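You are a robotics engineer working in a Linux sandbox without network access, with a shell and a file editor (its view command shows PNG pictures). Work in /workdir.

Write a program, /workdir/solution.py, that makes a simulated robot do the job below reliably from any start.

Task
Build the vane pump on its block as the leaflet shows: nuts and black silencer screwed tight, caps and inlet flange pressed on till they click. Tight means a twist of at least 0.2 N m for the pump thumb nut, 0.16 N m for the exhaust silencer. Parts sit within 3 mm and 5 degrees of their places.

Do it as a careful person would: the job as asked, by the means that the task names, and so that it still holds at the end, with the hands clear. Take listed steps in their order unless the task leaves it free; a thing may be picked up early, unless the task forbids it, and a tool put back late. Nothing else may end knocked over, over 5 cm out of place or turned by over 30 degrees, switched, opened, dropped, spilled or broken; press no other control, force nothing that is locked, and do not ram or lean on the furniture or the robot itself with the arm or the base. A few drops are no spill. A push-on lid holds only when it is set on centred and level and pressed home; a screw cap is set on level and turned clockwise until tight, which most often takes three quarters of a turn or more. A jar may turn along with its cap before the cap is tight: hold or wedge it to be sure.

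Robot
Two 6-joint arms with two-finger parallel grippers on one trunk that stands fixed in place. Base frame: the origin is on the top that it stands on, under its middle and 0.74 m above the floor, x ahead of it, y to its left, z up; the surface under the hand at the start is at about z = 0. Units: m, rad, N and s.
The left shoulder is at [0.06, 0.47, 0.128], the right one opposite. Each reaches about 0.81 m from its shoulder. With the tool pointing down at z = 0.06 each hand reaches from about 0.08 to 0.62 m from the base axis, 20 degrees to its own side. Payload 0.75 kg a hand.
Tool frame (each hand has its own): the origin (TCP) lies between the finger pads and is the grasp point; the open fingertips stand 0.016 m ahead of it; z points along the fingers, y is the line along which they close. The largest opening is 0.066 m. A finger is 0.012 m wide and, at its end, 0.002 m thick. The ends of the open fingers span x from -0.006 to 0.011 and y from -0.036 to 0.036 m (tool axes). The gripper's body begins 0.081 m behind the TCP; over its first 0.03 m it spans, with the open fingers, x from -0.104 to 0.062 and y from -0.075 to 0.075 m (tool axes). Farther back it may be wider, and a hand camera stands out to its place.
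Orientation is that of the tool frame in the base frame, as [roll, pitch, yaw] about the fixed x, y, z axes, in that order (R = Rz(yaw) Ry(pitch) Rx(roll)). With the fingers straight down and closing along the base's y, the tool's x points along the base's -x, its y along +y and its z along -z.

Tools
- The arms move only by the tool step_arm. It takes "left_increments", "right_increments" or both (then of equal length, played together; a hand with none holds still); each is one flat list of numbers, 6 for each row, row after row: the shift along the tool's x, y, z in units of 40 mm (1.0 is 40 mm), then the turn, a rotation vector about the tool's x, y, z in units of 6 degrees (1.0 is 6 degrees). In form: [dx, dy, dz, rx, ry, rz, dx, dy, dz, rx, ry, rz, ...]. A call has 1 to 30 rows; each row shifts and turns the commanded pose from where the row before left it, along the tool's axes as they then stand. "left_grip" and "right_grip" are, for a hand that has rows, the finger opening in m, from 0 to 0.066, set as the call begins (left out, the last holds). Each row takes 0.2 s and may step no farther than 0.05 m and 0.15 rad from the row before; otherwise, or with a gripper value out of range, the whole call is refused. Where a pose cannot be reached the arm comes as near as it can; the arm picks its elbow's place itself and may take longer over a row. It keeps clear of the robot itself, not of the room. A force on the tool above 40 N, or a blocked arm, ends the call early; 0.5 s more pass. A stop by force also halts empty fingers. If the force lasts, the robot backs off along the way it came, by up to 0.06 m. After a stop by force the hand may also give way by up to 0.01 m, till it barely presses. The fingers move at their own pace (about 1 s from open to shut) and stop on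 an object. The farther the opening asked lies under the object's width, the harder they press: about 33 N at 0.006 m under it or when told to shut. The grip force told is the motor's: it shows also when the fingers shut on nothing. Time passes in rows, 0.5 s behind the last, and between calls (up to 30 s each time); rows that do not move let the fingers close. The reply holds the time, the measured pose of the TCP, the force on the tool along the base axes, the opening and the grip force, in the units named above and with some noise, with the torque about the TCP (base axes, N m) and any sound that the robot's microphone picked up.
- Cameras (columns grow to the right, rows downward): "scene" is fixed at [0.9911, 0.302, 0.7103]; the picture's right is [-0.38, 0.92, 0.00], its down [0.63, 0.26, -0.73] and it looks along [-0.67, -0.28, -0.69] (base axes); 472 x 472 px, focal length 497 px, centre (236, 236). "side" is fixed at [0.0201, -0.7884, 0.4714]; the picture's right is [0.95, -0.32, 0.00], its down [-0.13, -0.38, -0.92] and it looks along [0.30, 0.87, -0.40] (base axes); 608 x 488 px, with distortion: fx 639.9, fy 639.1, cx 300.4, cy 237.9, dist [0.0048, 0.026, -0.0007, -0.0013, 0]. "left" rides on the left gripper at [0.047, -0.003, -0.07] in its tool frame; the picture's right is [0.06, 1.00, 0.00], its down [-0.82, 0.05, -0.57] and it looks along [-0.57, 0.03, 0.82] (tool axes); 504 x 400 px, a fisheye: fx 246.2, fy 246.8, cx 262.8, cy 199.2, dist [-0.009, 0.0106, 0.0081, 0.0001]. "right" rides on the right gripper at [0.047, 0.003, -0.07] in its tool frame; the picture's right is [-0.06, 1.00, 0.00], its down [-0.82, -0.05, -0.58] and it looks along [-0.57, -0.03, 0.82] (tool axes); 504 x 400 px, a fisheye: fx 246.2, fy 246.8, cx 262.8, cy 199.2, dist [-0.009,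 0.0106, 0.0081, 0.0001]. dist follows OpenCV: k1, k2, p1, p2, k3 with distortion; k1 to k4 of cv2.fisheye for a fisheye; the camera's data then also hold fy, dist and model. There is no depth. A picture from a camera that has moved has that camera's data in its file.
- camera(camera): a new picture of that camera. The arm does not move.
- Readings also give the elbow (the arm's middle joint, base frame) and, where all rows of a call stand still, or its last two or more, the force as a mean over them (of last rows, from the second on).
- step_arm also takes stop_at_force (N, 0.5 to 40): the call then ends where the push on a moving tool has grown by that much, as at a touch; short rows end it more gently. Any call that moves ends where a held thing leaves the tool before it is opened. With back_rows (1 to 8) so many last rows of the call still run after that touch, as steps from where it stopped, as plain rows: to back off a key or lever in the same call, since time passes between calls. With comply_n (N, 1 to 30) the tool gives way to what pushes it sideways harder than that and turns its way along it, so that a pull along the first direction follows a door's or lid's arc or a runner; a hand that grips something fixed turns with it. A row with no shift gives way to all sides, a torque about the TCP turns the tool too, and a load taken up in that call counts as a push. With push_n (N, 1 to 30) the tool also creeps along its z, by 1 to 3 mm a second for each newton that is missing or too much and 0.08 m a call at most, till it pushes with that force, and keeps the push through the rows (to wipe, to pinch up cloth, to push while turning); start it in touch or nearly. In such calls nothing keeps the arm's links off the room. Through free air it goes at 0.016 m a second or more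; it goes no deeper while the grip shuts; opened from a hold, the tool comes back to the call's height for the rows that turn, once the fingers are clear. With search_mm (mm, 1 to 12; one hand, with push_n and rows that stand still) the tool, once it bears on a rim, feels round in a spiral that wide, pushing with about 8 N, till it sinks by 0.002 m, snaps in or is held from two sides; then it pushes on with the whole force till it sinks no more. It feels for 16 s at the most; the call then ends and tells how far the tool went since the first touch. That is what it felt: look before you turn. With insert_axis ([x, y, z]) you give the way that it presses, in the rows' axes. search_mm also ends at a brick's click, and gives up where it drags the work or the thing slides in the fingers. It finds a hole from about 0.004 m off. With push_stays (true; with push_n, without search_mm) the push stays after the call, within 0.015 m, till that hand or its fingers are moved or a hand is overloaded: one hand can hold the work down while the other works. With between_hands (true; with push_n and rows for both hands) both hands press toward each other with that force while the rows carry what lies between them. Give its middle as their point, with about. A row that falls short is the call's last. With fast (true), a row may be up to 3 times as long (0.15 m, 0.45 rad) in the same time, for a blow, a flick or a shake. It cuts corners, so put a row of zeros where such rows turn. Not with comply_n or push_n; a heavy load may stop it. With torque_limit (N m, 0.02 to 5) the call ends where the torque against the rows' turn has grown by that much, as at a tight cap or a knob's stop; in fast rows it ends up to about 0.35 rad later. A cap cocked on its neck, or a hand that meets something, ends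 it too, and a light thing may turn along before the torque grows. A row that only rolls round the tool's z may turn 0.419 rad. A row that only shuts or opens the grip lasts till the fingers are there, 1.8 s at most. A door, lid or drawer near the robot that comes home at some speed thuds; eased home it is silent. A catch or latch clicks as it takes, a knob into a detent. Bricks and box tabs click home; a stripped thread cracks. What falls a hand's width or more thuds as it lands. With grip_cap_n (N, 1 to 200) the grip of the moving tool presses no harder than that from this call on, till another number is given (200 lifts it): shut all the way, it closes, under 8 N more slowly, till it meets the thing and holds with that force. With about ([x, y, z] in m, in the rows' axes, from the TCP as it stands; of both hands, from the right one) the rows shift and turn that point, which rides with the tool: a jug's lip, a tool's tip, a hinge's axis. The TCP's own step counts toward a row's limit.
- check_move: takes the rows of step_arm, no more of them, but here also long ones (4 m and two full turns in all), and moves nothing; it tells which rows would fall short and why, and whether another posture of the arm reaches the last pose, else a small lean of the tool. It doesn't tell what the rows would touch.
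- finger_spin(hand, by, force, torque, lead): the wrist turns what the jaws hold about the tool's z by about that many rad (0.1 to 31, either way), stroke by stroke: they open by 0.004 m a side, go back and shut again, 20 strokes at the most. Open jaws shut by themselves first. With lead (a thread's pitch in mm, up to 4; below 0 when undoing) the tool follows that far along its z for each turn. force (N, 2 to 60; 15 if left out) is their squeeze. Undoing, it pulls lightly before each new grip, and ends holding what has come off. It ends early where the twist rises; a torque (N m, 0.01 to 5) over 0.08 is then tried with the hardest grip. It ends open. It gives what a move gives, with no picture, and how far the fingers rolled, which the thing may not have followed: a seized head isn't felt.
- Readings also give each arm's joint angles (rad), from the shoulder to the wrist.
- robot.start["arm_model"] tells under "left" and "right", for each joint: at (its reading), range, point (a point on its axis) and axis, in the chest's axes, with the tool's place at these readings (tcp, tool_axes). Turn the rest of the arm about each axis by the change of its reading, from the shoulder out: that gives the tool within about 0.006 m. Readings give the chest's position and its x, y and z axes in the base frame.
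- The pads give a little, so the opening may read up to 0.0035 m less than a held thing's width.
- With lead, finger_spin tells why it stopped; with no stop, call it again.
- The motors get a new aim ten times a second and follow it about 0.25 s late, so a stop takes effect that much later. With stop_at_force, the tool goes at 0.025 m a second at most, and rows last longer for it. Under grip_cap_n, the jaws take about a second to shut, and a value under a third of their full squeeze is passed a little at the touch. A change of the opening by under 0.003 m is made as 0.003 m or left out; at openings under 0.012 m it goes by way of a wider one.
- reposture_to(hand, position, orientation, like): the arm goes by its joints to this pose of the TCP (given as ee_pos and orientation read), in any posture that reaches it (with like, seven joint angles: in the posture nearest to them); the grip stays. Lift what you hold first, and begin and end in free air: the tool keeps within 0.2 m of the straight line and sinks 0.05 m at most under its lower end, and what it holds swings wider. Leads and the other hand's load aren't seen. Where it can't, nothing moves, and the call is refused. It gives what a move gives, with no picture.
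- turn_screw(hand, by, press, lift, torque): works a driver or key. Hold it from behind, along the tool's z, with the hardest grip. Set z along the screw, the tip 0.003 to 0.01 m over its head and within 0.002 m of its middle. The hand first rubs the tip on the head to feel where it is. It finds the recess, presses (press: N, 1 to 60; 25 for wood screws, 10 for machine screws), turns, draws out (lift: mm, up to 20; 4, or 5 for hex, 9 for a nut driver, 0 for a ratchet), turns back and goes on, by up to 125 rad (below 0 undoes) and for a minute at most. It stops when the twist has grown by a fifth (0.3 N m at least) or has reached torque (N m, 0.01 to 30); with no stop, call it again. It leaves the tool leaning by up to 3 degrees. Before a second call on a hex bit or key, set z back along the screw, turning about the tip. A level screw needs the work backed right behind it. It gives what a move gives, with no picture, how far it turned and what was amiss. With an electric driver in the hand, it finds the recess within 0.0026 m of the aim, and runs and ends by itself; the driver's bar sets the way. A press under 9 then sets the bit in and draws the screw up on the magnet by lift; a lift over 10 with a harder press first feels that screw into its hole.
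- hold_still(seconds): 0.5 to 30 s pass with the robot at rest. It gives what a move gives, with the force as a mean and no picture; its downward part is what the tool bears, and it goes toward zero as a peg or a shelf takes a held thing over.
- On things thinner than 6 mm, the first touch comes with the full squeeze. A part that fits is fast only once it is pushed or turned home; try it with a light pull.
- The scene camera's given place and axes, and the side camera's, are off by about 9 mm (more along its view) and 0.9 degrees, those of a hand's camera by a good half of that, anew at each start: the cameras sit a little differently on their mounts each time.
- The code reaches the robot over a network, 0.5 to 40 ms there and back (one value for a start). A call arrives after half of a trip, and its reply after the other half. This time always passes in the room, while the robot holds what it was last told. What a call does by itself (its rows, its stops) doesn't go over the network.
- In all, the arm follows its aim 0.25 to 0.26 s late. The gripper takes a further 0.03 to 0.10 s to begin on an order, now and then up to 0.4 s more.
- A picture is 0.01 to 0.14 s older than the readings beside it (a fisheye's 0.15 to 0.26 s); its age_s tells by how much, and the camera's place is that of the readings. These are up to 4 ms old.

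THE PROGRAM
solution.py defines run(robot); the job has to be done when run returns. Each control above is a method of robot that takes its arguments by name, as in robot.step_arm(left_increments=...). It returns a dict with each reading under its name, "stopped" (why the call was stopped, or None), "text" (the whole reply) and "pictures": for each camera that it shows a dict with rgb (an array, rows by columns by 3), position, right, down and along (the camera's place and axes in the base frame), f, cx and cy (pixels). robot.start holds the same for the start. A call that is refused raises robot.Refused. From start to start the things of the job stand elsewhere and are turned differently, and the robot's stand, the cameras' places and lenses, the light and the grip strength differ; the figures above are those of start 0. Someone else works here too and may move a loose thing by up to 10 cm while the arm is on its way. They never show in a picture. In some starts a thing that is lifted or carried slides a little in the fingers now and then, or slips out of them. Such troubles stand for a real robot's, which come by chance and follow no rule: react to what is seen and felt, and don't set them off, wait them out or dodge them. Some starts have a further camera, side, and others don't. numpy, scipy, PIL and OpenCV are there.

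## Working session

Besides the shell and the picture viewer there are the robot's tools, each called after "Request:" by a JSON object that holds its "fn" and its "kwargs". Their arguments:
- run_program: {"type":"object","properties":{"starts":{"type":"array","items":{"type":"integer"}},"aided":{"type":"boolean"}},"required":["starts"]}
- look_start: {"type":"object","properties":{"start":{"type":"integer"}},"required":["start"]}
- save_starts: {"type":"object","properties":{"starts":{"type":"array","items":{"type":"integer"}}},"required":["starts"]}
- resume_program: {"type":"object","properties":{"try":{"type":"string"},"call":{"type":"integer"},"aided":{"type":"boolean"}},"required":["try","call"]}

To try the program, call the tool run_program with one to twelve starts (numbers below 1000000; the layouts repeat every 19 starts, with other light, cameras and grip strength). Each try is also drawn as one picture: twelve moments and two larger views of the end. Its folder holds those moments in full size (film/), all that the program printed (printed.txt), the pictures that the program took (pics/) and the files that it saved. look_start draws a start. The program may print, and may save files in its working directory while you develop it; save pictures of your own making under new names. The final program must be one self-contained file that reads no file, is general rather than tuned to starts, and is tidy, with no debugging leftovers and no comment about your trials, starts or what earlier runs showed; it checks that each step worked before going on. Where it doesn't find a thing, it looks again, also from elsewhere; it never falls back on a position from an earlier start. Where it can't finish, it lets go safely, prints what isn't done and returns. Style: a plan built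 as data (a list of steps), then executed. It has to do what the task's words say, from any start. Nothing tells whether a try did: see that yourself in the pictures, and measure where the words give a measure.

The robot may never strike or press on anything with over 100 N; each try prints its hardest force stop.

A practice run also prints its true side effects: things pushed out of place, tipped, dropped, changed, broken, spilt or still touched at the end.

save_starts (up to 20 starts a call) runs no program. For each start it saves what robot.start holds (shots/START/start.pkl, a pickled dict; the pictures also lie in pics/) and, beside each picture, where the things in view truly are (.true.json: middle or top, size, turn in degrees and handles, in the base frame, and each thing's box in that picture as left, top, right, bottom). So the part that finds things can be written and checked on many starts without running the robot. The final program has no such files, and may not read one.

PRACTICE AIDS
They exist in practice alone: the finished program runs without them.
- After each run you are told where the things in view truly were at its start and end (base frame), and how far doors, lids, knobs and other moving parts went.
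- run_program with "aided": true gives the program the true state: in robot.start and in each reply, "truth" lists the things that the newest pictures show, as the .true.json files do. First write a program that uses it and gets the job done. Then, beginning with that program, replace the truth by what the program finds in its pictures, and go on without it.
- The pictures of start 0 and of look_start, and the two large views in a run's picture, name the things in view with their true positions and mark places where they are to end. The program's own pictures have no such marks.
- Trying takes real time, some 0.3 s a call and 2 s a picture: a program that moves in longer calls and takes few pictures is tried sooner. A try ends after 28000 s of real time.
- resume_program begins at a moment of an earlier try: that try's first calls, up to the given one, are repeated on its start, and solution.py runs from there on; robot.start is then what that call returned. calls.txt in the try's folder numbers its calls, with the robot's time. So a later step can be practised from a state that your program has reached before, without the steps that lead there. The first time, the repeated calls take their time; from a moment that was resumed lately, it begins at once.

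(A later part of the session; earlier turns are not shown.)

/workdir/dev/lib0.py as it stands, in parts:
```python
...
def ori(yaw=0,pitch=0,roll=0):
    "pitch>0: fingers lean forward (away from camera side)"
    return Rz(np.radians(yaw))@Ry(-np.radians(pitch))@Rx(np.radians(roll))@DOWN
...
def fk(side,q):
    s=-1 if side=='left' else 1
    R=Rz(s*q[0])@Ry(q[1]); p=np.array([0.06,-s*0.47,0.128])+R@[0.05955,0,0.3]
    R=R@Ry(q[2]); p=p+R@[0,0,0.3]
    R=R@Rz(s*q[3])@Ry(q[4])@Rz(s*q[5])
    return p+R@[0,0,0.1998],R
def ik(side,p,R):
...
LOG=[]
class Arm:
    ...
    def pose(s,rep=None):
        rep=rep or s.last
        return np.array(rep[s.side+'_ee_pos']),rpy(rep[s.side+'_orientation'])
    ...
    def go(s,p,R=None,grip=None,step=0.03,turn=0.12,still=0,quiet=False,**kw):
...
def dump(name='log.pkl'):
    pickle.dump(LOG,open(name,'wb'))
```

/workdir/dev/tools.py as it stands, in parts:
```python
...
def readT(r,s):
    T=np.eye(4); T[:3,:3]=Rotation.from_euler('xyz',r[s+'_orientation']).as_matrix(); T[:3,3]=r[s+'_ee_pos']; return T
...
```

```bash
cd /workdir; cat > dev/t1.py <<'EOF'
exec(open('/workdir/dev/blk.py').read())
import lib0,json
np.set_printoptions(precision=1)
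L=pickle.load(open('runs/005_start5/log.pkl','rb'))
q0=None
for l in L:
    if l[0]=='tri':
        Tr=readT(l[4],'left'); q=lib0.ik('left',Tr[:3,3],Tr[:3,:3]); qc=lib0.ik('left',l[2],l[3])
        if q0 is None: q0=qc; print({k:v for k,v in l[4].items() if 'left' in k})
        print((qc-q0)*1000,(q-q0)*1000,(q-qc)*1000,l[4]['left_ft_force'])
for s in range(19):
    things={}
    for f in glob.glob(f'shots/{s}/pics/*.true.json'):
        for t in json.load(open(f))['things']: things[t['name'],tuple(t['centre'])]=t
    v=[t['centre'] for t in things.values() if 'vane' in t['name']]
    b=[t['centre'] for t in things.values() if 'brown' in t['name']]
    pad=np.array([v[0][0]+0.15,max(c[1] for c in b)-0.054]) if v else None
    d=lambda c:min(np.hypot(c[0]-0.06,c[1]-y) for y in (0.47,-0.47))
    print(s,np.round(pad*1000),round(d(pad),3),len(things),' '.join(f"{t['name'][:9]}:{d(t['centre']):.2f}" for t in things.values() if 'vane' not in t['name'] and (d(t['centre'])>0.53 or d(t['centre'])<0.22)))
EOF
python3 dev/t1.py
```

```text
{'left_ee_pos': [0.2589, 0.0213, 0.1629], 'left_orientation': [3.14, -0.016, 2.099], 'left_ft_force': [-9.0, 20.0, -6.8], 'left_mean force': [-9.0, 19.95, -7.57], 'left_torque': [-0.27, -0.22, 0.02], 'left_finger_gap': 0.0661, 'left_finger_force': 0.0, 'left_joint angles': [1.154, 0.49, 0.0, 1.086, 0.0, 1.581, 0.11], 'left_elbow': [0.1388, 0.2931, 0.3639], "left joints allow a turn about the tool's z of": [3.142, -2.967]}
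[0. 0. 0. 0. 0. 0.] [ 0.9  6.6 13.   0.2 -3.5  5.5] [ 0.9  6.6 13.   0.2 -3.5  5.5] [-9.0, 20.0, -6.8]
[ 2.4  4.  -4.   4.   4.   4. ] [ 0.5  6.8 14.6  0.3 -4.3  5.1] [-1.9  2.8 18.6 -3.7 -8.3  1.1] [-5.7, 15.3, -4.6]
[ 4.8  8.  -8.   8.   8.   8. ] [ 3.3 12.4 10.4  1.9 -0.9  8.9] [-1.5  4.4 18.4 -6.1 -8.9  0.9] [-8.7, 20.1, -7.2]
[  7.2  12.  -12.   12.   12.   12. ] [ 5.8 17.1  4.1  4.8  6.4  9.5] [-1.4  5.1 16.1 -7.2 -5.6 -2.5] [-8.2, 18.5, -5.9]
[  9.6  16.  -16.   16.   16.   16. ] [ 6.8 19.7  3.8 16.3  7.7  9.7] [-2.8  3.7 19.8  0.3 -8.3 -6.3] [-8.7, 19.2, -6.4]
[ 12.  20. -20.  20.  20.  20.] [ 8.4 24.4  0.7 19.3 10.8 21.4] [-3.6  4.4 20.7 -0.7 -9.2  1.4] [-8.7, 21.3, -7.6]
[ 14.4  24.  -24.   24.   24.   24. ] [12.9 27.  -2.3 19.7 13.  26.9] [ -1.5   3.   21.7  -4.3 -11.    2.9] [-6.1, 18.3, -6.8]
[ 16.8  28.  -28.   28.   28.   28. ] [ 16.6  33.  -11.2  19.7  21.9  30.8] [-0.2  5.  16.8 -8.3 -6.1  2.8] [-7.9, 21.0, -7.2]
[ 19.2  32.  -32.   32.   32.   32. ] [ 17.4  35.8 -11.6  31.3  23.   31. ] [-1.8  3.8 20.4 -0.7 -9.  -1. ] [-7.4, 18.5, -6.1]
[ 21.6  36.  -36.   36.   36.   36. ] [ 19.4  41.8 -20.3  35.   30.2  33.4] [-2.2  5.8 15.7 -1.  -5.8 -2.6] [-8.2, 21.1, -7.4]
[ 24.  40. -40.  40.  40.  40.] [ 21.2  45.5 -22.   37.8  32.7  35.4] [-2.8  5.5 18.  -2.2 -7.3 -4.6] [-7.9, 21.0, -7.4]
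[ 21.6  36.  -36.   36.   36.   36. ] [ 21.4  46.3 -24.9  37.8  34.9  35.7] [-0.2 10.3 11.1  1.8 -1.1 -0.3] [-8.3, 18.8, -6.9]
[ 19.2  32.  -32.   32.   32.   32. ] [ 22.1  46.6 -23.4  36.9  26.1  36.1] [ 2.9 14.6  8.6  4.9 -5.9  4.1] [2.9, -11.3, 6.4]
[ 16.8  28.  -28.   28.   28.   28. ] [ 21.1  46.7 -22.7  29.9  26.3  34.7] [ 4.3 18.7  5.3  1.9 -1.7  6.7] [2.7, -5.6, 3.0]
[ 14.4  24.  -24.   24.   24.   24. ] [ 17.7  48.  -24.2  29.7  26.6  31.3] [ 3.3 24.  -0.2  5.7  2.6  7.3] [1.4, -6.5, 3.7]
[ 12.  20. -20.  20.  20.  20.] [ 15.3  47.9 -17.3  19.3  18.3  28.4] [ 3.3 27.9  2.7 -0.7 -1.7  8.4] [7.1, -16.2, 5.9]
[  9.6  16.  -16.   16.   16.   16. ] [ 11.5  47.3 -15.5  19.1  17.2  25.5] [ 1.9 31.3  0.5  3.1  1.2  9.5] [3.0, -8.3, 0.3]
[  7.2  12.  -12.   12.   12.   12. ] [ 10.1  47.5 -13.   14.7  15.1  16. ] [ 2.9 35.5 -1.   2.7  3.1  4. ] [8.1, -18.2, 5.5]
[ 4.8  8.  -8.   8.   8.   8. ] [ 7.9 45.9 -3.3  9.4  5.7 13.6] [ 3.1 37.9  4.7  1.4 -2.3  5.6] [9.2, -22.3, 5.1]
[ 2.4  4.  -4.   4.   4.   4. ] [ 4.3 44.4 -0.2  9.   2.1 10. ] [ 1.9 40.4  3.8  5.  -1.9  6. ] [7.0, -16.1, 2.7]
[0. 0. 0. 0. 0. 0.] [ 2.4 44.3 -0.1  5.9  2.4  8. ] [ 2.4 44.3 -0.1  5.9  2.4  8. ] [6.1, -13.9, 1.1]
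[-2.4 -4.   4.  -4.  -4.  -4. ] [ 1.2 39.1  5.5 -2.4 -4.1 -2.3] [ 3.6 43.1  1.5  1.6 -0.1  1.7] [11.0, -23.2, 5.6]
[-4.8 -8.   8.  -8.  -8.  -8. ] [-1.8 38.2  6.6 -2.6 -4.3 -5.3] [ 3.  46.2 -1.4  5.4  3.7  2.7] [6.0, -13.6, 0.7]
[ -7.2 -12.   12.  -12.  -12.  -12. ] [ -3.5  32.2  12.9 -10.2 -10.8  -5. ] [ 3.7 44.2  0.9  1.8  1.2  7. ] [9.3, -21.6, 5.2]
[ -9.6 -16.   16.  -16.  -16.  -16. ] [ -8.5  31.8  14.2 -10.4 -11.8  -9.9] [ 1.1 47.8 -1.8  5.6  4.2  6.1] [8.3, -19.9, 2.8]
[-12. -20.  20. -20. -20. -20.] [ -8.9  26.6  16.9 -17.8 -13.6 -10.3] [ 3.1 46.6 -3.1  2.2  6.4  9.7] [9.1, -19.6, 4.5]
[-14.4 -24.   24.  -24.  -24.  -24. ] [ -9.8  21.1  21.2 -24.7 -19.1 -20.1] [ 4.6 45.1 -2.8 -0.7  4.9  3.9] [10.3, -22.1, 5.6]
[-16.8 -28.   28.  -28.  -28.  -28. ] [-14.6  18.5  24.1 -25.  -21.6 -24.8] [ 2.2 46.5 -3.9  3.   6.4  3.2] [6.2, -15.0, 1.1]
[-19.2 -32.   32.  -32.  -32.  -32. ] [-15.2  11.   32.3 -30.6 -28.8 -27.1] [ 4.  43.   0.3  1.4  3.2  4.9] [9.6, -22.2, 5.5]
[-21.6 -36.   36.  -36.  -36.  -36. ] [-20.   11.1  31.8 -29.6 -28.6 -30. ] [ 1.6 47.1 -4.2  6.4  7.4  6. ] [7.2, -17.5, 2.0]
[-24. -40.  40. -40. -40. -40.] [-20.    6.7  36.9 -38.1 -35.6 -29.5] [ 4.  46.7 -3.1  1.9  4.4 10.5] [7.6, -18.9, 3.9]
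[-21.6 -36.   36.  -36.  -36.  -36. ] [-20.1   6.3  37.2 -38.1 -35.6 -29.6] [ 1.5 42.3  1.2 -2.1  0.4  6.4] [7.3, -17.6, 3.0]
[-19.2 -32.   32.  -32.  -32.  -32. ] [-19.7   5.   38.8 -34.1 -36.2 -29.2] [-0.5 37.   6.8 -2.1 -4.2  2.8] [2.6, -6.1, -3.2]
[-16.8 -28.   28.  -28.  -28.  -28. ] [-18.7   4.6  39.5 -31.1 -36.7 -28.3] [-1.9 32.6 11.5 -3.1 -8.7 -0.3] [4.0, -6.8, -1.1]
[-14.4 -24.   24.  -24.  -24.  -24. ] [-18.3   5.5  37.3 -24.4 -26.8 -28.4] [-3.9 29.5 13.3 -0.4 -2.8 -4.4] [-3.3, 8.5, -8.1]
[-12. -20.  20. -20. -20. -20.] [-13.1   5.9  35.2 -25.4 -25.1 -25.2] [-1.1 25.9 15.2 -5.4 -5.1 -5.2] [0.4, 0.2, -2.7]
[ -9.6 -16.   16.  -16.  -16.  -16. ] [-11.5   4.1  37.1 -19.  -22.5 -14.7] [-1.9 20.1 21.1 -3.  -6.5  1.3] [-5.7, 12.0, -7.3]
[ -7.2 -12.   12.  -12.  -12.  -12. ] [ -9.9   4.8  30.3 -14.  -16.7 -13.2] [-2.7 16.8 18.3 -2.  -4.7 -1.2] [-6.8, 14.2, -8.8]
[-4.8 -8.   8.  -8.  -8.  -8. ] [ -5.3   4.   26.9 -14.2 -15.5  -8.7] [-0.5 12.  18.9 -6.2 -7.5 -0.7] [-3.9, 10.0, -4.6]
[-2.4 -4.   4.  -4.  -4.  -4. ] [ -4.5   4.2  25.2  -5.2 -14.8  -7.9] [ -2.1   8.2  21.2  -1.2 -10.8  -3.9] [-6.6, 17.1, -7.0]
[0. 0. 0. 0. 0. 0.] [-0.9  7.5 14.4 -3.7 -3.4  0.7] [-0.9  7.5 14.4 -3.7 -3.4  0.7] [-7.9, 19.7, -5.8]
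[ 2.4  4.  -4.   4.   4.   4. ] [ 2.8 10.6  9.6 -1.6 -2.   4.3] [ 0.4  6.6 13.6 -5.6 -6.   0.3] [-4.6, 11.9, -2.2]
[ 4.8  8.  -8.   8.   8.   8. ] [ 5.6 14.3  7.9  1.   0.8  7.2] [ 0.8  6.3 15.9 -7.  -7.2 -0.8] [-6.4, 15.7, -5.0]
[  7.2  12.  -12.   12.   12.   12. ] [ 5.4 16.1  6.1 11.7  4.7  7.2] [-1.8  4.1 18.1 -0.3 -7.3 -4.8] [-9.1, 20.0, -7.7]
[  9.6  16.  -16.   16.   16.   16. ] [ 8.  20.4  4.1 12.6  7.2 18.8] [-1.6  4.4 20.1 -3.4 -8.8  2.8] [-9.2, 21.0, -7.5]
[ 12.  20. -20.  20.  20.  20.] [ 9.5 27.4 -6.  15.6 16.9 22.4] [-2.5  7.4 14.  -4.4 -3.1  2.4] [-8.3, 20.1, -7.3]
[ 14.4  24.  -24.   24.   24.   24. ] [14.2 28.2 -5.3 15.7 15.4 25.2] [-0.2  4.2 18.7 -8.3 -8.6  1.2] [-6.1, 13.0, -2.1]
[ 16.8  28.  -28.   28.   28.   28. ] [14.7 30.8 -5.8 26.3 16.9 26. ] [ -2.1   2.8  22.2  -1.7 -11.1  -2. ] [-8.2, 20.9, -6.7]
[ 19.2  32.  -32.   32.   32.   32. ] [ 17.2  36.6 -14.   29.1  23.9  28.8] [-2.   4.6 18.  -2.9 -8.1 -3.2] [-6.9, 19.0, -6.3]
[ 21.6  36.  -36.   36.   36.   36. ] [ 20.1  43.3 -20.5  32.3  31.3  32. ] [-1.5  7.3 15.5 -3.7 -4.7 -4. ] [-8.2, 20.3, -6.4]
[ 24.  40. -40.  40.  40.  40.] [ 23.1  45.8 -24.3  34.9  34.1  38.2] [-0.9  5.8 15.7 -5.1 -5.9 -1.8] [-7.5, 20.4, -6.8]
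0 [390.  50.] 0.534 16 ballast c:0.62 exhaust s:0.61
1 [340.  50.] 0.505 16 tall stat:0.17 short rot:0.22 inlet fla:0.53 exhaust s:0.56
2 [390.  50.] 0.534 16 tall stat:0.59 exhaust s:0.54
3 [290.  50.] 0.479 16 tall roto:0.53 short sta:0.19
4 [340. 100.] 0.464 16 
5 [290.   0.] 0.523 16 tall stat:0.21 short rot:0.55 pump thum:0.59
6 [340.  50.] 0.505 16 tall stat:0.20
7 [390.  50.] 0.534 16 tall stat:0.21
8 [390.  50.] 0.534 16 tall stat:0.17 pump thum:0.65 pump thum:0.55
9 [390. -50.] 0.534 16 inlet fla:0.56 exhaust s:0.62
10 [ 340. -100.] 0.464 16 short rot:0.19 short sta:0.19 shaft cap:0.59 ballast c:0.54
11 [390. -50.] 0.534 16 short rot:0.57 short sta:0.17 pump thum:0.62
12 [290. 100.] 0.436 16 tall stat:0.17 pump thum:0.57 exhaust s:0.22
13 [340.   0.] 0.547 16 dividing :0.21 exhaust s:0.55
14 [240.   0.] 0.503 16 pump thum:0.17
15 [390. -50.] 0.534 16 shaft cap:0.56
16 [340.  50.] 0.505 16 tall roto:0.19
17 [390.  50.] 0.534 16 tall roto:0.59 tall stat:0.18 pump thum:0.56 shaft cap:0.59 exhaust s:0.64
18 [290.  50.] 0.479 16 short sta:0.20 pump thum:0.56
```

```bash
cd /workdir; cat > solution.py <<'EOF'
exec(open('/workdir/dev/lib0.py').read())
def run(robot):
    L=Arm(robot,'left'); Rr=Arm(robot,'right'); rng=np.random.default_rng(1)
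    for A,p in ((L,[0.25,0.25,0.25]),(Rr,[0.25,-0.25,0.25])):
        r=robot.reposture_to(hand=A.side,position=p,orientation=[np.pi,0,np.pi]); A.last=r; A.p=np.array(p); A.R=ori(0)
    print(robot.check_move(left_increments=[0,0,0,0,0,0]))
    def goq(A,q,tag,**kw):
        p,R=fk(A.side,q); A.go(p,R,quiet=True,**kw); LOG[-1]=(tag,)+LOG[-1][1:]
        return ik(A.side,*A.pose())-q
    for A,sg in ((L,1),(Rr,-1)):
        for rr,z,pitch in ((0.3,0.2,0),(0.2,0.12,0),(0.3,0.09,-20),(0.4,0.2,20),(0.42,0.1,0),(0.5,0.19,0),(0.55,0.17,0),(0.6,0.19,35),(0.45,0.19,-20)):
            az=-30 if rr<0.45 else -60
            p=np.array([0.06,0.47*sg,z])+rr*np.array([np.cos(np.radians(az)),sg*np.sin(np.radians(az)),0])
            A.go(p,ori(az*sg,pitch),quiet=True); q0=ik(A.side,A.p,A.R)
            for s in (1,-1):
                d=s*np.array([1,1,-1,1,1,1])*0.04
                goq(A,q0-d,'off'); e=goq(A,q0+d*0.5,'lag'); print(A.side,rr,z,pitch,s,np.round(e*1000,1))
        A.go([0.3,0.03*sg,0.17],ori(-90*sg),quiet=True); q0=ik(A.side,A.p,A.R)
        if sg==1:
          for amp,step in ((1,0.03),(0.6,0.03),(1,0.003)):
            d=np.array([0.02,0.06,-0.04,0.025,0.025,0.025])*amp
            for k in range(5):
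                goq(A,q0-d+k*0.0007,'off'); e=goq(A,q0+k*0.0007,'rep',step=step); 
                h=robot.hold_still(seconds=1.0); A.last=h
                print('rep',amp,step,np.round(e*1000,1),np.round((ik(A.side,*A.pose())-q0-k*0.0007)*1000,1))
        A.go([0.25,0.25*sg,0.25],ori(0),quiet=True)
    dump()
EOF
```

```text
(no output)
```

Request:
{"fn": "run_program", "kwargs": {"starts": [5,4]}}

```text
start 5: the program ran to its end; ended at 155 s after 142 calls; force stops 0; side effects: none; picture: runs/007_start5/film.png
truly, at the start (base frame, m): tall rotor middle [0.061, 0.122, 0.015], turned 58.0 degrees; tall stator middle [0.082, 0.266, 0.015], turned 26.0 degrees; dividing plate middle [0.383, 0.378, 0.005], turned -37.0 degrees; short rotor middle [0.392, 0.028, 0.01], turned -84.0 degrees; short stator middle [0.159, -0.24, 0.01], turned 39.0 degrees; end plate middle [0.413, -0.385, 0.006], turned -33.0 degrees; brown vane middle [0.14, 0.054, 0.019], turned -90.0 degrees; brown vane middle [0.14, 0.018, 0.019], turned -90.0 degrees; black vane middle [0.14, -0.018, 0.014], turned -90.0 degrees; black vane middle [0.14, -0.054, 0.014], turned -90.0 degrees; pump thumb nut middle [0.275, 0.138, 0.009], turned 71.0 degrees; pump thumb nut middle [0.566, -0.164, 0.009], turned -97.0 degrees; shaft cap middle [0.141, -0.107, 0.009], turned 24.0 degrees; inlet flange middle [0.168, 0.13, 0.015], turned 170.0 degrees; ballast cap middle [0.316, -0.148, 0.009], turned 23.0 degrees; exhaust silencer middle [0.411, -0.167, 0.016], turned 81.0 degrees
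truly, at the end (base frame, m): tall rotor middle [0.061, 0.122, 0.015], turned 58.0 degrees; tall stator middle [0.082, 0.266, 0.015], turned 26.0 degrees; dividing plate middle [0.383, 0.378, 0.005], turned -37.0 degrees; short rotor middle [0.392, 0.028, 0.01], turned -84.0 degrees; short stator middle [0.159, -0.24, 0.01], turned 39.0 degrees; end plate middle [0.413, -0.385, 0.006], turned -33.0 degrees; brown vane middle [0.14, 0.054, 0.019], turned -90.0 degrees; brown vane middle [0.14, 0.018, 0.019], turned -90.0 degrees; black vane middle [0.14, -0.018, 0.014], turned -90.0 degrees; black vane middle [0.14, -0.054, 0.014], turned -90.0 degrees; pump thumb nut middle [0.275, 0.138, 0.009], turned 71.0 degrees; pump thumb nut middle [0.566, -0.164, 0.009], turned -97.0 degrees; shaft cap middle [0.141, -0.107, 0.009], turned 24.0 degrees; inlet flange middle [0.168, 0.13, 0.015], turned 170.0 degrees; ballast cap middle [0.316, -0.148, 0.009], turned 23.0 degrees; exhaust silencer middle [0.411, -0.167, 0.016], turned 81.0 degrees
.6 -7.8]
left 0.5 0.19 0 -1 [ 4.4 46.9 -4.  -0.2  6.8  2.2]
left 0.55 0.17 0 1 [-1.4  4.3 21.8 -6.4 -8.3 -5.9]
left 0.55 0.17 0 -1 [ 5.1 54.4 -6.6 -0.6  9.   7.1]
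left 0.6 0.19 35 1 [-2.   8.6 14.4 -4.6 -1.5 -6.8]
left 0.6 0.19 35 -1 [ 4.8 43.7  2.3  1.2  1.2  3.1]
left 0.45 0.19 -20 1 [ -1.5   0.6  19.3  -5.2 -10.2  -1.8]
left 0.45 0.19 -20 -1 [  4.1  47.9 -10.1   5.1  10.1   6.5]
rep 1 0.03 [ -1.6   0.1  25.   -5.4 -12.   -5.5] [ -0.9   1.2  23.4  -5.4 -11.6  -4.8]
rep 1 0.03 [ -2.6  -1.8  30.3  -3.5 -13.9  -4.4] [-1.1  2.4 23.  -4.5 -9.  -2.9]
rep 1 0.03 [ -1.5   1.8  23.7  -3.4 -10.3  -3.3] [-1.   5.7 17.2 -2.9 -6.3 -0.8]
rep 1 0.03 [ -1.2  -0.2  26.8  -3.7 -12.2  -2.9] [ 0.6  3.2 20.8 -4.6 -7.8 -1.2]
rep 1 0.03 [-0.9  4.9 17.4 -2.7 -6.8 -2.6] [-0.5  8.5 12.2 -1.9 -2.4 -2.1]
rep 0.6 0.03 [ 0.1  9.9 15.6 -6.9 -5.3  0.2] [ 0.4  9.1 12.8 -5.1 -3.1  0.5]
rep 0.6 0.03 [-2.3  8.7 20.2 -4.7 -5.8 -2. ] [-0.9  9.6 15.6 -5.  -5.7 -0.7]
rep 0.6 0.03 [-1.2  6.9 19.  -6.6 -6.7 -0. ] [ 0.1  7.8 16.8 -6.6 -5.4  1.3]
rep 0.6 0.03 [-1.1  6.7 19.1 -6.  -6.9  0.1] [ 0.5  8.8 11.5 -5.5 -2.3  1.7]
rep 0.6 0.03 [ -0.4   6.2  20.6  -4.4 -10.    1.9] [-0.   7.8 17.4 -2.6 -7.3  2.3]
rep 1 0.003 [ 1.3  5.6 13.7 -6.7 -3.6  1.3] [ 1.2 10.8  4.7 -3.3  4.3  1.4]
rep 1 0.003 [-0.6  4.5 12.1 -3.4 -1.9 -0.5] [-0.2  5.4 10.1 -3.4 -0.9 -0. ]
rep 1 0.003 [-2.   5.5 13.6 -1.2 -1.5 -1.7] [-1.7  5.1 13.6 -0.2 -2.9 -1.3]
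rep 1 0.003 [-3.2  4.4 14.9 -2.  -3.8 -4.9] [-1.9  7.9  8.7 -1.9 -1.1 -3.6]
rep 1 0.003 [-1.3  4.5 12.9 -3.6 -2.3 -3. ] [ 0.4  6.5  9.4 -3.5 -0.9 -1.3]
right 0.3 0.2 0 1 [-4.4 -1.1 16.6 -5.7 -4.8 -1.8]
right 0.3 0.2 0 -1 [ 5.9 27.  -3.5  2.1  5.2  8.2]
right 0.2 0.12 0 1 [-3.6 -5.8 19.  -6.  -7.5 -2.2]
right 0.2 0.12 0 -1 [ 0.1 19.6 -3.2  5.4  6.4 -1.7]
right 0.3 0.09 -20 1 [-4.4 -0.4 16.6 -3.7 -6.4 -2.8]
right 0.3 0.09 -20 -1 [ 2.  36.3 -6.6  4.3  6.1 -1.1]
right 0.4 0.2 20 1 [-4.2 -1.2 16.9 -1.8 -1.  -8.6]
right 0.4 0.2 20 -1 [ 6.5 30.4  0.6 -0.9  3.6  6.2]
right 0.42 0.1 0 1 [-2.4  1.4 18.6 -2.8 -7.3 -6. ]
right 0.42 0.1 0 -1 [ 8.5 42.4 -6.3 -1.4  6.6  9. ]
right 0.5 0.19 0 1 [-3.3 -1.4 26.8 -5.7 -8.6 -3. ]
right 0.5 0.19 0 -1 [ 3.8 43.5  1.3  4.   1.   4. ]
right 0.55 0.17 0 1 [-3.4  7.7  9.8 -5.5 -0.6 -8.4]
right 0.55 0.17 0 -1 [ 1.3 47.5  4.9  4.3  4.3  0.8]
right 0.6 0.19 35 1 [-0.7  3.8 19.  -6.8 -1.3 -2.8]
right 0.6 0.19 35 -1 [ 4.7 51.5 -9.8  3.5 12.6  4.5]
right 0.45 0.19 -20 1 [-3.7  8.6  9.1 -1.2 -0.9 -3.7]
right 0.45 0.19 -20 -1 [ 4.1 48.2 -4.7  5.3  4.3  2. ]

start 4: the program ran to its end; ended at 154 s after 142 calls; force stops 0; side effects: none; picture: runs/007_start4/film.png
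truly, at the start (base frame, m): tall rotor middle [0.341, 0.439, 0.015], turned 65.0 degrees; tall stator middle [0.059, 0.146, 0.015], turned 145.0 degrees; dividing plate middle [0.501, 0.431, 0.005], turned -137.0 degrees; short rotor middle [0.114, -0.02, 0.01], turned -89.0 degrees; short stator middle [0.307, -0.176, 0.01], turned -72.0 degrees; end plate middle [0.506, -0.215, 0.006], turned -65.0 degrees; brown vane middle [0.19, 0.154, 0.019], turned -90.0 degrees; brown vane middle [0.19, 0.118, 0.019], turned -90.0 degrees; black vane middle [0.19, 0.082, 0.014], turned -90.0 degrees; black vane middle [0.19, 0.046, 0.014], turned -90.0 degrees; pump thumb nut middle [0.448, 0.258, 0.009], turned 104.0 degrees; pump thumb nut middle [0.288, -0.064, 0.009], turned 72.0 degrees; shaft cap middle [0.395, -0.214, 0.009], turned -124.0 degrees; inlet flange middle [0.33, 0.284, 0.015], turned -82.0 degrees; ballast cap middle [0.116, 0.236, 0.009], turned 150.0 degrees; exhaust silencer middle [0.262, 0.264, 0.016], turned 44.0 degrees
truly, at the end (base frame, m): tall rotor middle [0.341, 0.439, 0.015], turned 65.0 degrees; tall stator middle [0.059, 0.146, 0.015], turned 145.0 degrees; dividing plate middle [0.501, 0.431, 0.005], turned -137.0 degrees; short rotor middle [0.114, -0.02, 0.01], turned -89.0 degrees; short stator middle [0.307, -0.176, 0.01], turned -72.0 degrees; end plate middle [0.506, -0.215, 0.006], turned -65.0 degrees; brown vane middle [0.19, 0.154, 0.019], turned -90.0 degrees; brown vane middle [0.19, 0.118, 0.019], turned -90.0 degrees; black vane middle [0.19, 0.082, 0.014], turned -90.0 degrees; black vane middle [0.19, 0.046, 0.014], turned -90.0 degrees; pump thumb nut middle [0.448, 0.258, 0.009], turned 104.0 degrees; pump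 thumb nut middle [0.288, -0.064, 0.009], turned 72.0 degrees; shaft cap middle [0.395, -0.214, 0.009], turned -124.0 degrees; inlet flange middle [0.414, 0.269, 0.015], turned -77.0 degrees; ballast cap middle [0.116, 0.236, 0.009], turned 150.0 degrees; exhaust silencer middle [0.262, 0.264, 0.016], turned 44.0 degrees
  5.1 11.5 -8.7 -3.9  1.3]
left 0.5 0.19 0 -1 [ 2.5 50.8 -1.9  3.9  5.9  6.7]
left 0.55 0.17 0 1 [ 1.1  4.8 16.3 -8.5 -6.2 -6. ]
left 0.55 0.17 0 -1 [  7.3  32.8  38.8  -0.4 -16.7   8.9]
left 0.6 0.19 35 1 [ 0.1  5.6 12.4 -7.6  0.4  0. ]
left 0.6 0.19 35 -1 [ 6.3 48.6 -2.1 -5.3  7.8  9.8]
left 0.45 0.19 -20 1 [ 0.3 12.  -2.8 -1.5  2.6 -1.9]
left 0.45 0.19 -20 -1 [  5.5  60.3 -24.5   1.   16.9   3. ]
rep 1 0.03 [ 0.3  6.1  6.3 -6.4  2.4 -6.7] [ 0.1  5.3  7.5 -1.8 -0.1 -5.7]
rep 1 0.03 [-0.1  6.6  3.6 -8.   4.3 -5.2] [ 0.4  7.9  1.7 -8.   4.9 -4.6]
rep 1 0.03 [ 0.2 -1.1 19.9 -5.9 -7.2  2.3] [ 1.2  0.2 18.4 -3.2 -5.6  2.4]
rep 1 0.03 [ -1.6  -5.5  27.7  -3.1 -10.8  -1.4] [ 0.2  0.8 18.5 -3.6 -4.8 -1.6]
rep 1 0.03 [-3.9  1.1 18.2 -7.1 -6.1 -5.7] [-4.2  5.5 10.2 -4.6  1.2 -5.9]
rep 0.6 0.03 [-4.6  7.2 15.8 -0.8 -3.9 -8.3] [-4.3  8.4 11.  -0.8 -0.4 -8. ]
rep 0.6 0.03 [-2.8  6.4 15.8 -5.  -5.  -7.6] [-2.3  7.4 13.5 -5.  -3.7 -7.2]
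rep 0.6 0.03 [ -4.5   6.2   9.7  -0.4  -0.1 -10.2] [-4.3  6.4  8.7  0.1 -0.2 -9.9]
rep 0.6 0.03 [-2.9  7.   8.9 -0.1  0.6 -0.5] [-2.7  8.8  4.8 -0.1  2.8 -0.3]
rep 0.6 0.03 [-2.2  7.  19.4 -6.7 -9.6 -0. ] [-2.   7.1 18.4 -6.2 -9.6  0.3]
rep 1 0.003 [ 0.3  1.4 17.  -5.3 -5.4  0.3] [ 0.9  2.1 16.8 -5.3 -5.9  1. ]
rep 1 0.003 [ 1.4  6.2  5.5 -7.5  1.8 -4.6] [ 1.8  7.1  4.3 -7.5  2.1 -4.2]
rep 1 0.003 [-1.2  4.2  8.7 -3.3  2.3 -1. ] [-0.8  5.2  7.1 -3.3  3.  -0.6]
rep 1 0.003 [ 1.2  5.2  8.6 -1.4  0.9 -0.5] [ 1.6  7.7  4.6 -1.9  3.1 -2.1]
rep 1 0.003 [ 2.3  5.3  6.1 -8.9  3.  -1.6] [ 2.2  4.9  6.7 -7.9  1.  -0.7]
right 0.3 0.2 0 1 [-0.  -2.4 15.3 -5.5 -0.3  3.6]
right 0.3 0.2 0 -1 [ 2.5 28.9 -5.   5.1  4.8  0.5]
right 0.2 0.12 0 1 [-10.6  -7.1  18.5  -3.1  -7.6  -9.2]
right 0.2 0.12 0 -1 [ 6.5 17.1 -3.3  1.1  8.8  4.2]
right 0.3 0.09 -20 1 [-1.2 -0.7 14.7 -3.8 -4.3  2.1]
right 0.3 0.09 -20 -1 [ 7.  30.   0.1  2.1  3.6  4. ]
right 0.4 0.2 20 1 [-1.  -4.5 20.  -8.1 -2.8 -0.8]
right 0.4 0.2 20 -1 [ 3.9 29.4  1.9  3.5  2.4  4.4]
right 0.42 0.1 0 1 [ 2.6 -1.6 15.7 -5.8  0.6  1. ]
right 0.42 0.1 0 -1 [ 4.4 39.5 -4.2  5.1  3.4  4.7]
right 0.5 0.19 0 1 [ 0.7  2.7 17.3 -7.8 -5.3 -3.3]
right 0.5 0.19 0 -1 [ 0.2 49.  -0.3  1.7  0.9 -1.8]
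right 0.55 0.17 0 1 [-2.5  6.6 13.2 -3.1 -3.1 -0.9]
right 0.55 0.17 0 -1 [ 3.6 51.3 -1.3  3.3  6.7  0.8]
right 0.6 0.19 35 1 [-3.7  6.1 14.3 -2.2 -0.9 -9.8]
right 0.6 0.19 35 -1 [ 5.7 44.4 -2.9  2.9  8.9  6. ]
right 0.45 0.19 -20 1 [-1.5  4.9 12.6 -3.7 -5.8 -3. ]
right 0.45 0.19 -20 -1 [ 3.8 48.4 -3.1  4.4  4.5 -0.5]
```

```bash
cd /workdir; head -c 600 runs/007_start5/printed.txt; cat > dev/t2.py <<'EOF'
exec(open('/workdir/dev/blk.py').read())
import lib0,json
np.set_printoptions(precision=1)
for run in ('007_start5','007_start4'):
  L=pickle.load(open(f'runs/{run}/log.pkl','rb'))
  for l in L:
    if l[0]=='rep':
        Tr=readT(l[4],'left'); q=lib0.ik('left',Tr[:3,3],Tr[:3,:3]); qc=lib0.ik('left',l[2],l[3]); qj=np.array(l[4]['left_joint angles'])[lib0.IDX]
        print((q-qc)*1000,(qj-qc)*1000,(Tr[:3,3]-l[2])*1000,(lib0.fk('left',qj)[0]-l[2])*1000,l[4]['left_ft_force'])
EOF
python3 dev/t2.py
```

```text
{'stopped': None, 'text': 'every row is in reach', 'every row is in reach': '', 'pictures': {}}
left 0.3 0.2 0 1 [ 0.4 -3.2 17.8 -5.8 -3.8 -2.9]
left 0.3 0.2 0 -1 [ 4.7 25.4 -2.9  4.1  6.2  4.7]
left 0.2 0.12 0 1 [-5.  -6.3 19.7 -7.1 -7.7 -0.3]
left 0.2 0.12 0 -1 [ 9.  18.3 -3.7  3.3  5.2  7.9]
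left 0.3 0.09 -20 1 [-1.5 -0.2 16.1 -5.2 -8.1 -6.4]
left 0.3 0.09 -20 -1 [ 4.1 30.3  0.3  1.6 -1.8  7.9]
left 0.4 0.2 20 1 [-6.5 -0.3 17.5 -3.4 -2.6 -3.3]
left 0.4 0.2 20 -1 [ 2.1 30.5 -1.1  5.   4.2  0.1]
left 0.42 0.1 0 1 [-3.8  3.4 15.2 -2.7 -5.9 -2.4]
left 0.42 0.1 0 -1 [ 4.4 40.2 -3.4  0.7  3.8  4.[ -1.6   0.1  25.   -5.4 -12.   -5.5] [ -1.4   1.   24.   -5.  -10.6  -4.7] [ 0.5  3.  -7.5] [ 0.3  3.  -7.7] [-9.5, 20.0, -7.2]
[ -2.6  -1.8  30.3  -3.5 -13.9  -4.4] [ -2.1  -1.7  30.3  -3.7 -13.3  -5.4] [ 0.2  3.7 -8.1] [ 0.   3.7 -8.2] [-11.0, 19.2, -7.2]
[ -1.5   1.8  23.7  -3.4 -10.3  -3.3] [ -0.8   0.6  24.6  -3.4 -11.   -3.1] [ 0.1  2.8 -8. ] [-0.2  2.7 -7.7] [-10.8, 19.4, -7.6]
[ -1.2  -0.2  26.8  -3.7 -12.2  -2.9] [ -0.5  -0.1  26.9  -5.1 -11.7  -1.8] [-0.2  3.1 -7.9] [-0.2  3.1 -8. ] [-11.3, 20.1, -8.0]
[-0.9  4.9 17.4 -2.7 -6.8 -2.6] [-1.2  5.2 18.2 -2.8 -6.4 -2.5] [-0.   2.1 -7.7] [ 0.1  2.4 -8. ] [-10.6, 20.2, -7.3]
[ 0.1  9.9 15.6 -6.9 -5.3  0.2] [ 0.6  9.  16.  -7.  -5.6 -1.7] [ 0.4  2.  -9.6] [ 0.2  1.9 -9.3] [-8.7, 17.1, -7.1]
[-2.3  8.7 20.2 -4.7 -5.8 -2. ] [-2.1  8.3 20.3 -5.7 -6.3 -2.4] [  0.6   3.1 -10.3] [  0.8   3.1 -10.2] [-8.3, 15.8, -7.3]
[-1.2  6.9 19.  -6.6 -6.7 -0. ] [-0.8  7.6 17.6 -6.4 -5.   0.9] [ 0.7  2.7 -9.1] [ 0.5  2.7 -9. ] [-9.2, 18.5, -8.2]
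[-1.1  6.7 19.1 -6.  -6.9  0.1] [-0.5  6.9 16.9 -5.1 -5.7  0.2] [ 0.5  2.7 -9. ] [ 0.2  2.3 -8.5] [-5.8, 11.1, -4.0]
[ -0.4   6.2  20.6  -4.4 -10.    1.9] [-1.2  6.2 19.2 -4.8 -8.4  0.5] [ 0.1  2.1 -9.3] [ 0.5  2.3 -8.8] [-0.7, 3.1, 0.4]
[ 1.3  5.6 13.7 -6.7 -3.6  1.3] [ 1.6  6.  12.  -7.  -0.6  0.3] [-0.2  1.8 -6.9] [-0.4  2.  -6.6] [-11.0, 19.4, -7.9]
[-0.6  4.5 12.1 -3.4 -1.9 -0.5] [-0.1  3.3 13.3 -3.7 -1.3 -0.4] [ 0.   2.  -5.8] [-0.3  2.3 -5.6] [-8.1, 15.8, -5.4]
[-2.   5.5 13.6 -1.2 -1.5 -1.7] [-0.8  4.6 14.6 -1.4 -2.  -3.1] [ 0.1  2.4 -6.8] [-0.4  2.3 -6.7] [-9.8, 21.2, -8.8]
[-3.2  4.4 14.9 -2.  -3.8 -4.9] [-3.5  5.9 13.9 -2.1 -0.7 -5.8] [ 0.8  2.7 -6.6] [ 0.8  3.1 -7.1] [-9.6, 19.7, -6.5]
[-1.3  4.5 12.9 -3.6 -2.3 -3. ] [-1.2  5.2 13.2 -4.8 -1.4 -2.5] [ 0.3  2.3 -6.1] [ 0.4  2.6 -6.5] [-11.0, 19.9, -7.4]
[ 0.3  6.1  6.3 -6.4  2.4 -6.7] [ 0.6  6.   9.  -5.   1.4 -6.7] [ 0.3  1.8 -4.9] [-0.2  1.9 -5.7] [-9.1, 17.8, -6.0]
[-0.1  6.6  3.6 -8.   4.3 -5.2] [-0.1  7.3  4.3 -7.7  3.7 -7.4] [ 0.8  1.9 -4.3] [ 0.8  1.9 -4.9] [-9.8, 18.6, -6.0]
[ 0.2 -1.1 19.9 -5.9 -7.2  2.3] [ 0.2 -2.4 20.6 -6.4 -9.   0.9] [-0.2  2.6 -5.4] [-0.   2.5 -5. ] [-8.1, 16.7, -5.1]
[ -1.6  -5.5  27.7  -3.1 -10.8  -1.4] [ -1.5  -7.1  28.9  -4.1 -11.7  -1.8] [-0.4  3.7 -5.5] [-0.3  3.8 -5.1] [-8.7, 17.5, -6.2]
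[-3.9  1.1 18.2 -7.1 -6.1 -5.7] [-4.2  1.2 18.2 -7.8 -5.4 -7.5] [ 1.9  3.6 -6. ] [ 2.1  3.8 -6. ] [-9.8, 17.4, -6.4]
[-4.6  7.2 15.8 -0.8 -3.9 -8.3] [-5.4  8.  16.  -2.  -3.6 -8.7] [ 1.2  2.9 -8.3] [ 1.8  3.3 -8.8] [-8.1, 15.9, -5.7]
[-2.8  6.4 15.8 -5.  -5.  -7.6] [-2.1  7.3 15.3 -5.7 -3.3 -7.4] [ 1.2  2.7 -7.9] [ 1.   2.8 -8.2] [-9.4, 16.1, -6.3]
[ -4.5   6.2   9.7  -0.4  -0.1 -10.2] [ -4.8   6.6   8.6  -1.4   2.  -12.1] [ 1.3  2.5 -6. ] [ 1.5  2.9 -5.9] [-9.1, 18.8, -6.3]
[-2.9  7.   8.9 -0.1  0.6 -0.5] [-1.5  6.9  9.9 -2.1  1.3 -1.8] [ 0.5  2.1 -6.1] [ 0.1  2.2 -6.4] [-9.4, 18.9, -6.2]
[-2.2  7.  19.4 -6.7 -9.6 -0. ] [-2.2  8.2 18.2 -5.8 -8.4 -2.5] [ 1.4  2.6 -9.3] [ 1.3  2.5 -9.5] [-8.0, 15.4, -6.2]
[ 0.3  1.4 17.  -5.3 -5.4  0.3] [ 0.6  1.  17.  -5.  -5.6  0.3] [-0.2  2.3 -5.8] [-0.4  2.2 -5.6] [-7.9, 14.5, -4.1]
[ 1.4  6.2  5.5 -7.5  1.8 -4.6] [ 0.9  7.3  2.3 -7.7  3.7 -4.4] [ 0.1  1.4 -4.7] [ 0.6  1.3 -4.3] [-8.0, 15.4, -4.3]
[-1.2  4.2  8.7 -3.3  2.3 -1. ] [-0.8  4.6  8.6 -4.4  3.  -1.1] [ 0.2  2.3 -4.7] [ 0.2  2.4 -4.9] [-8.9, 17.4, -5.4]
[ 1.2  5.2  8.6 -1.4  0.9 -0.5] [ 1.5  5.9  7.9 -2.1  1.3 -1.8] [-1.1  1.3 -5.1] [-1.   1.2 -5.3] [-8.7, 18.0, -6.2]
[ 2.3  5.3  6.1 -8.9  3.  -1.6] [ 2.8  5.2  6.2 -7.8  1.6 -2.5] [-0.2  1.7 -4.5] [-0.5  1.2 -4.4] [-6.1, 14.0, -3.1]
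```

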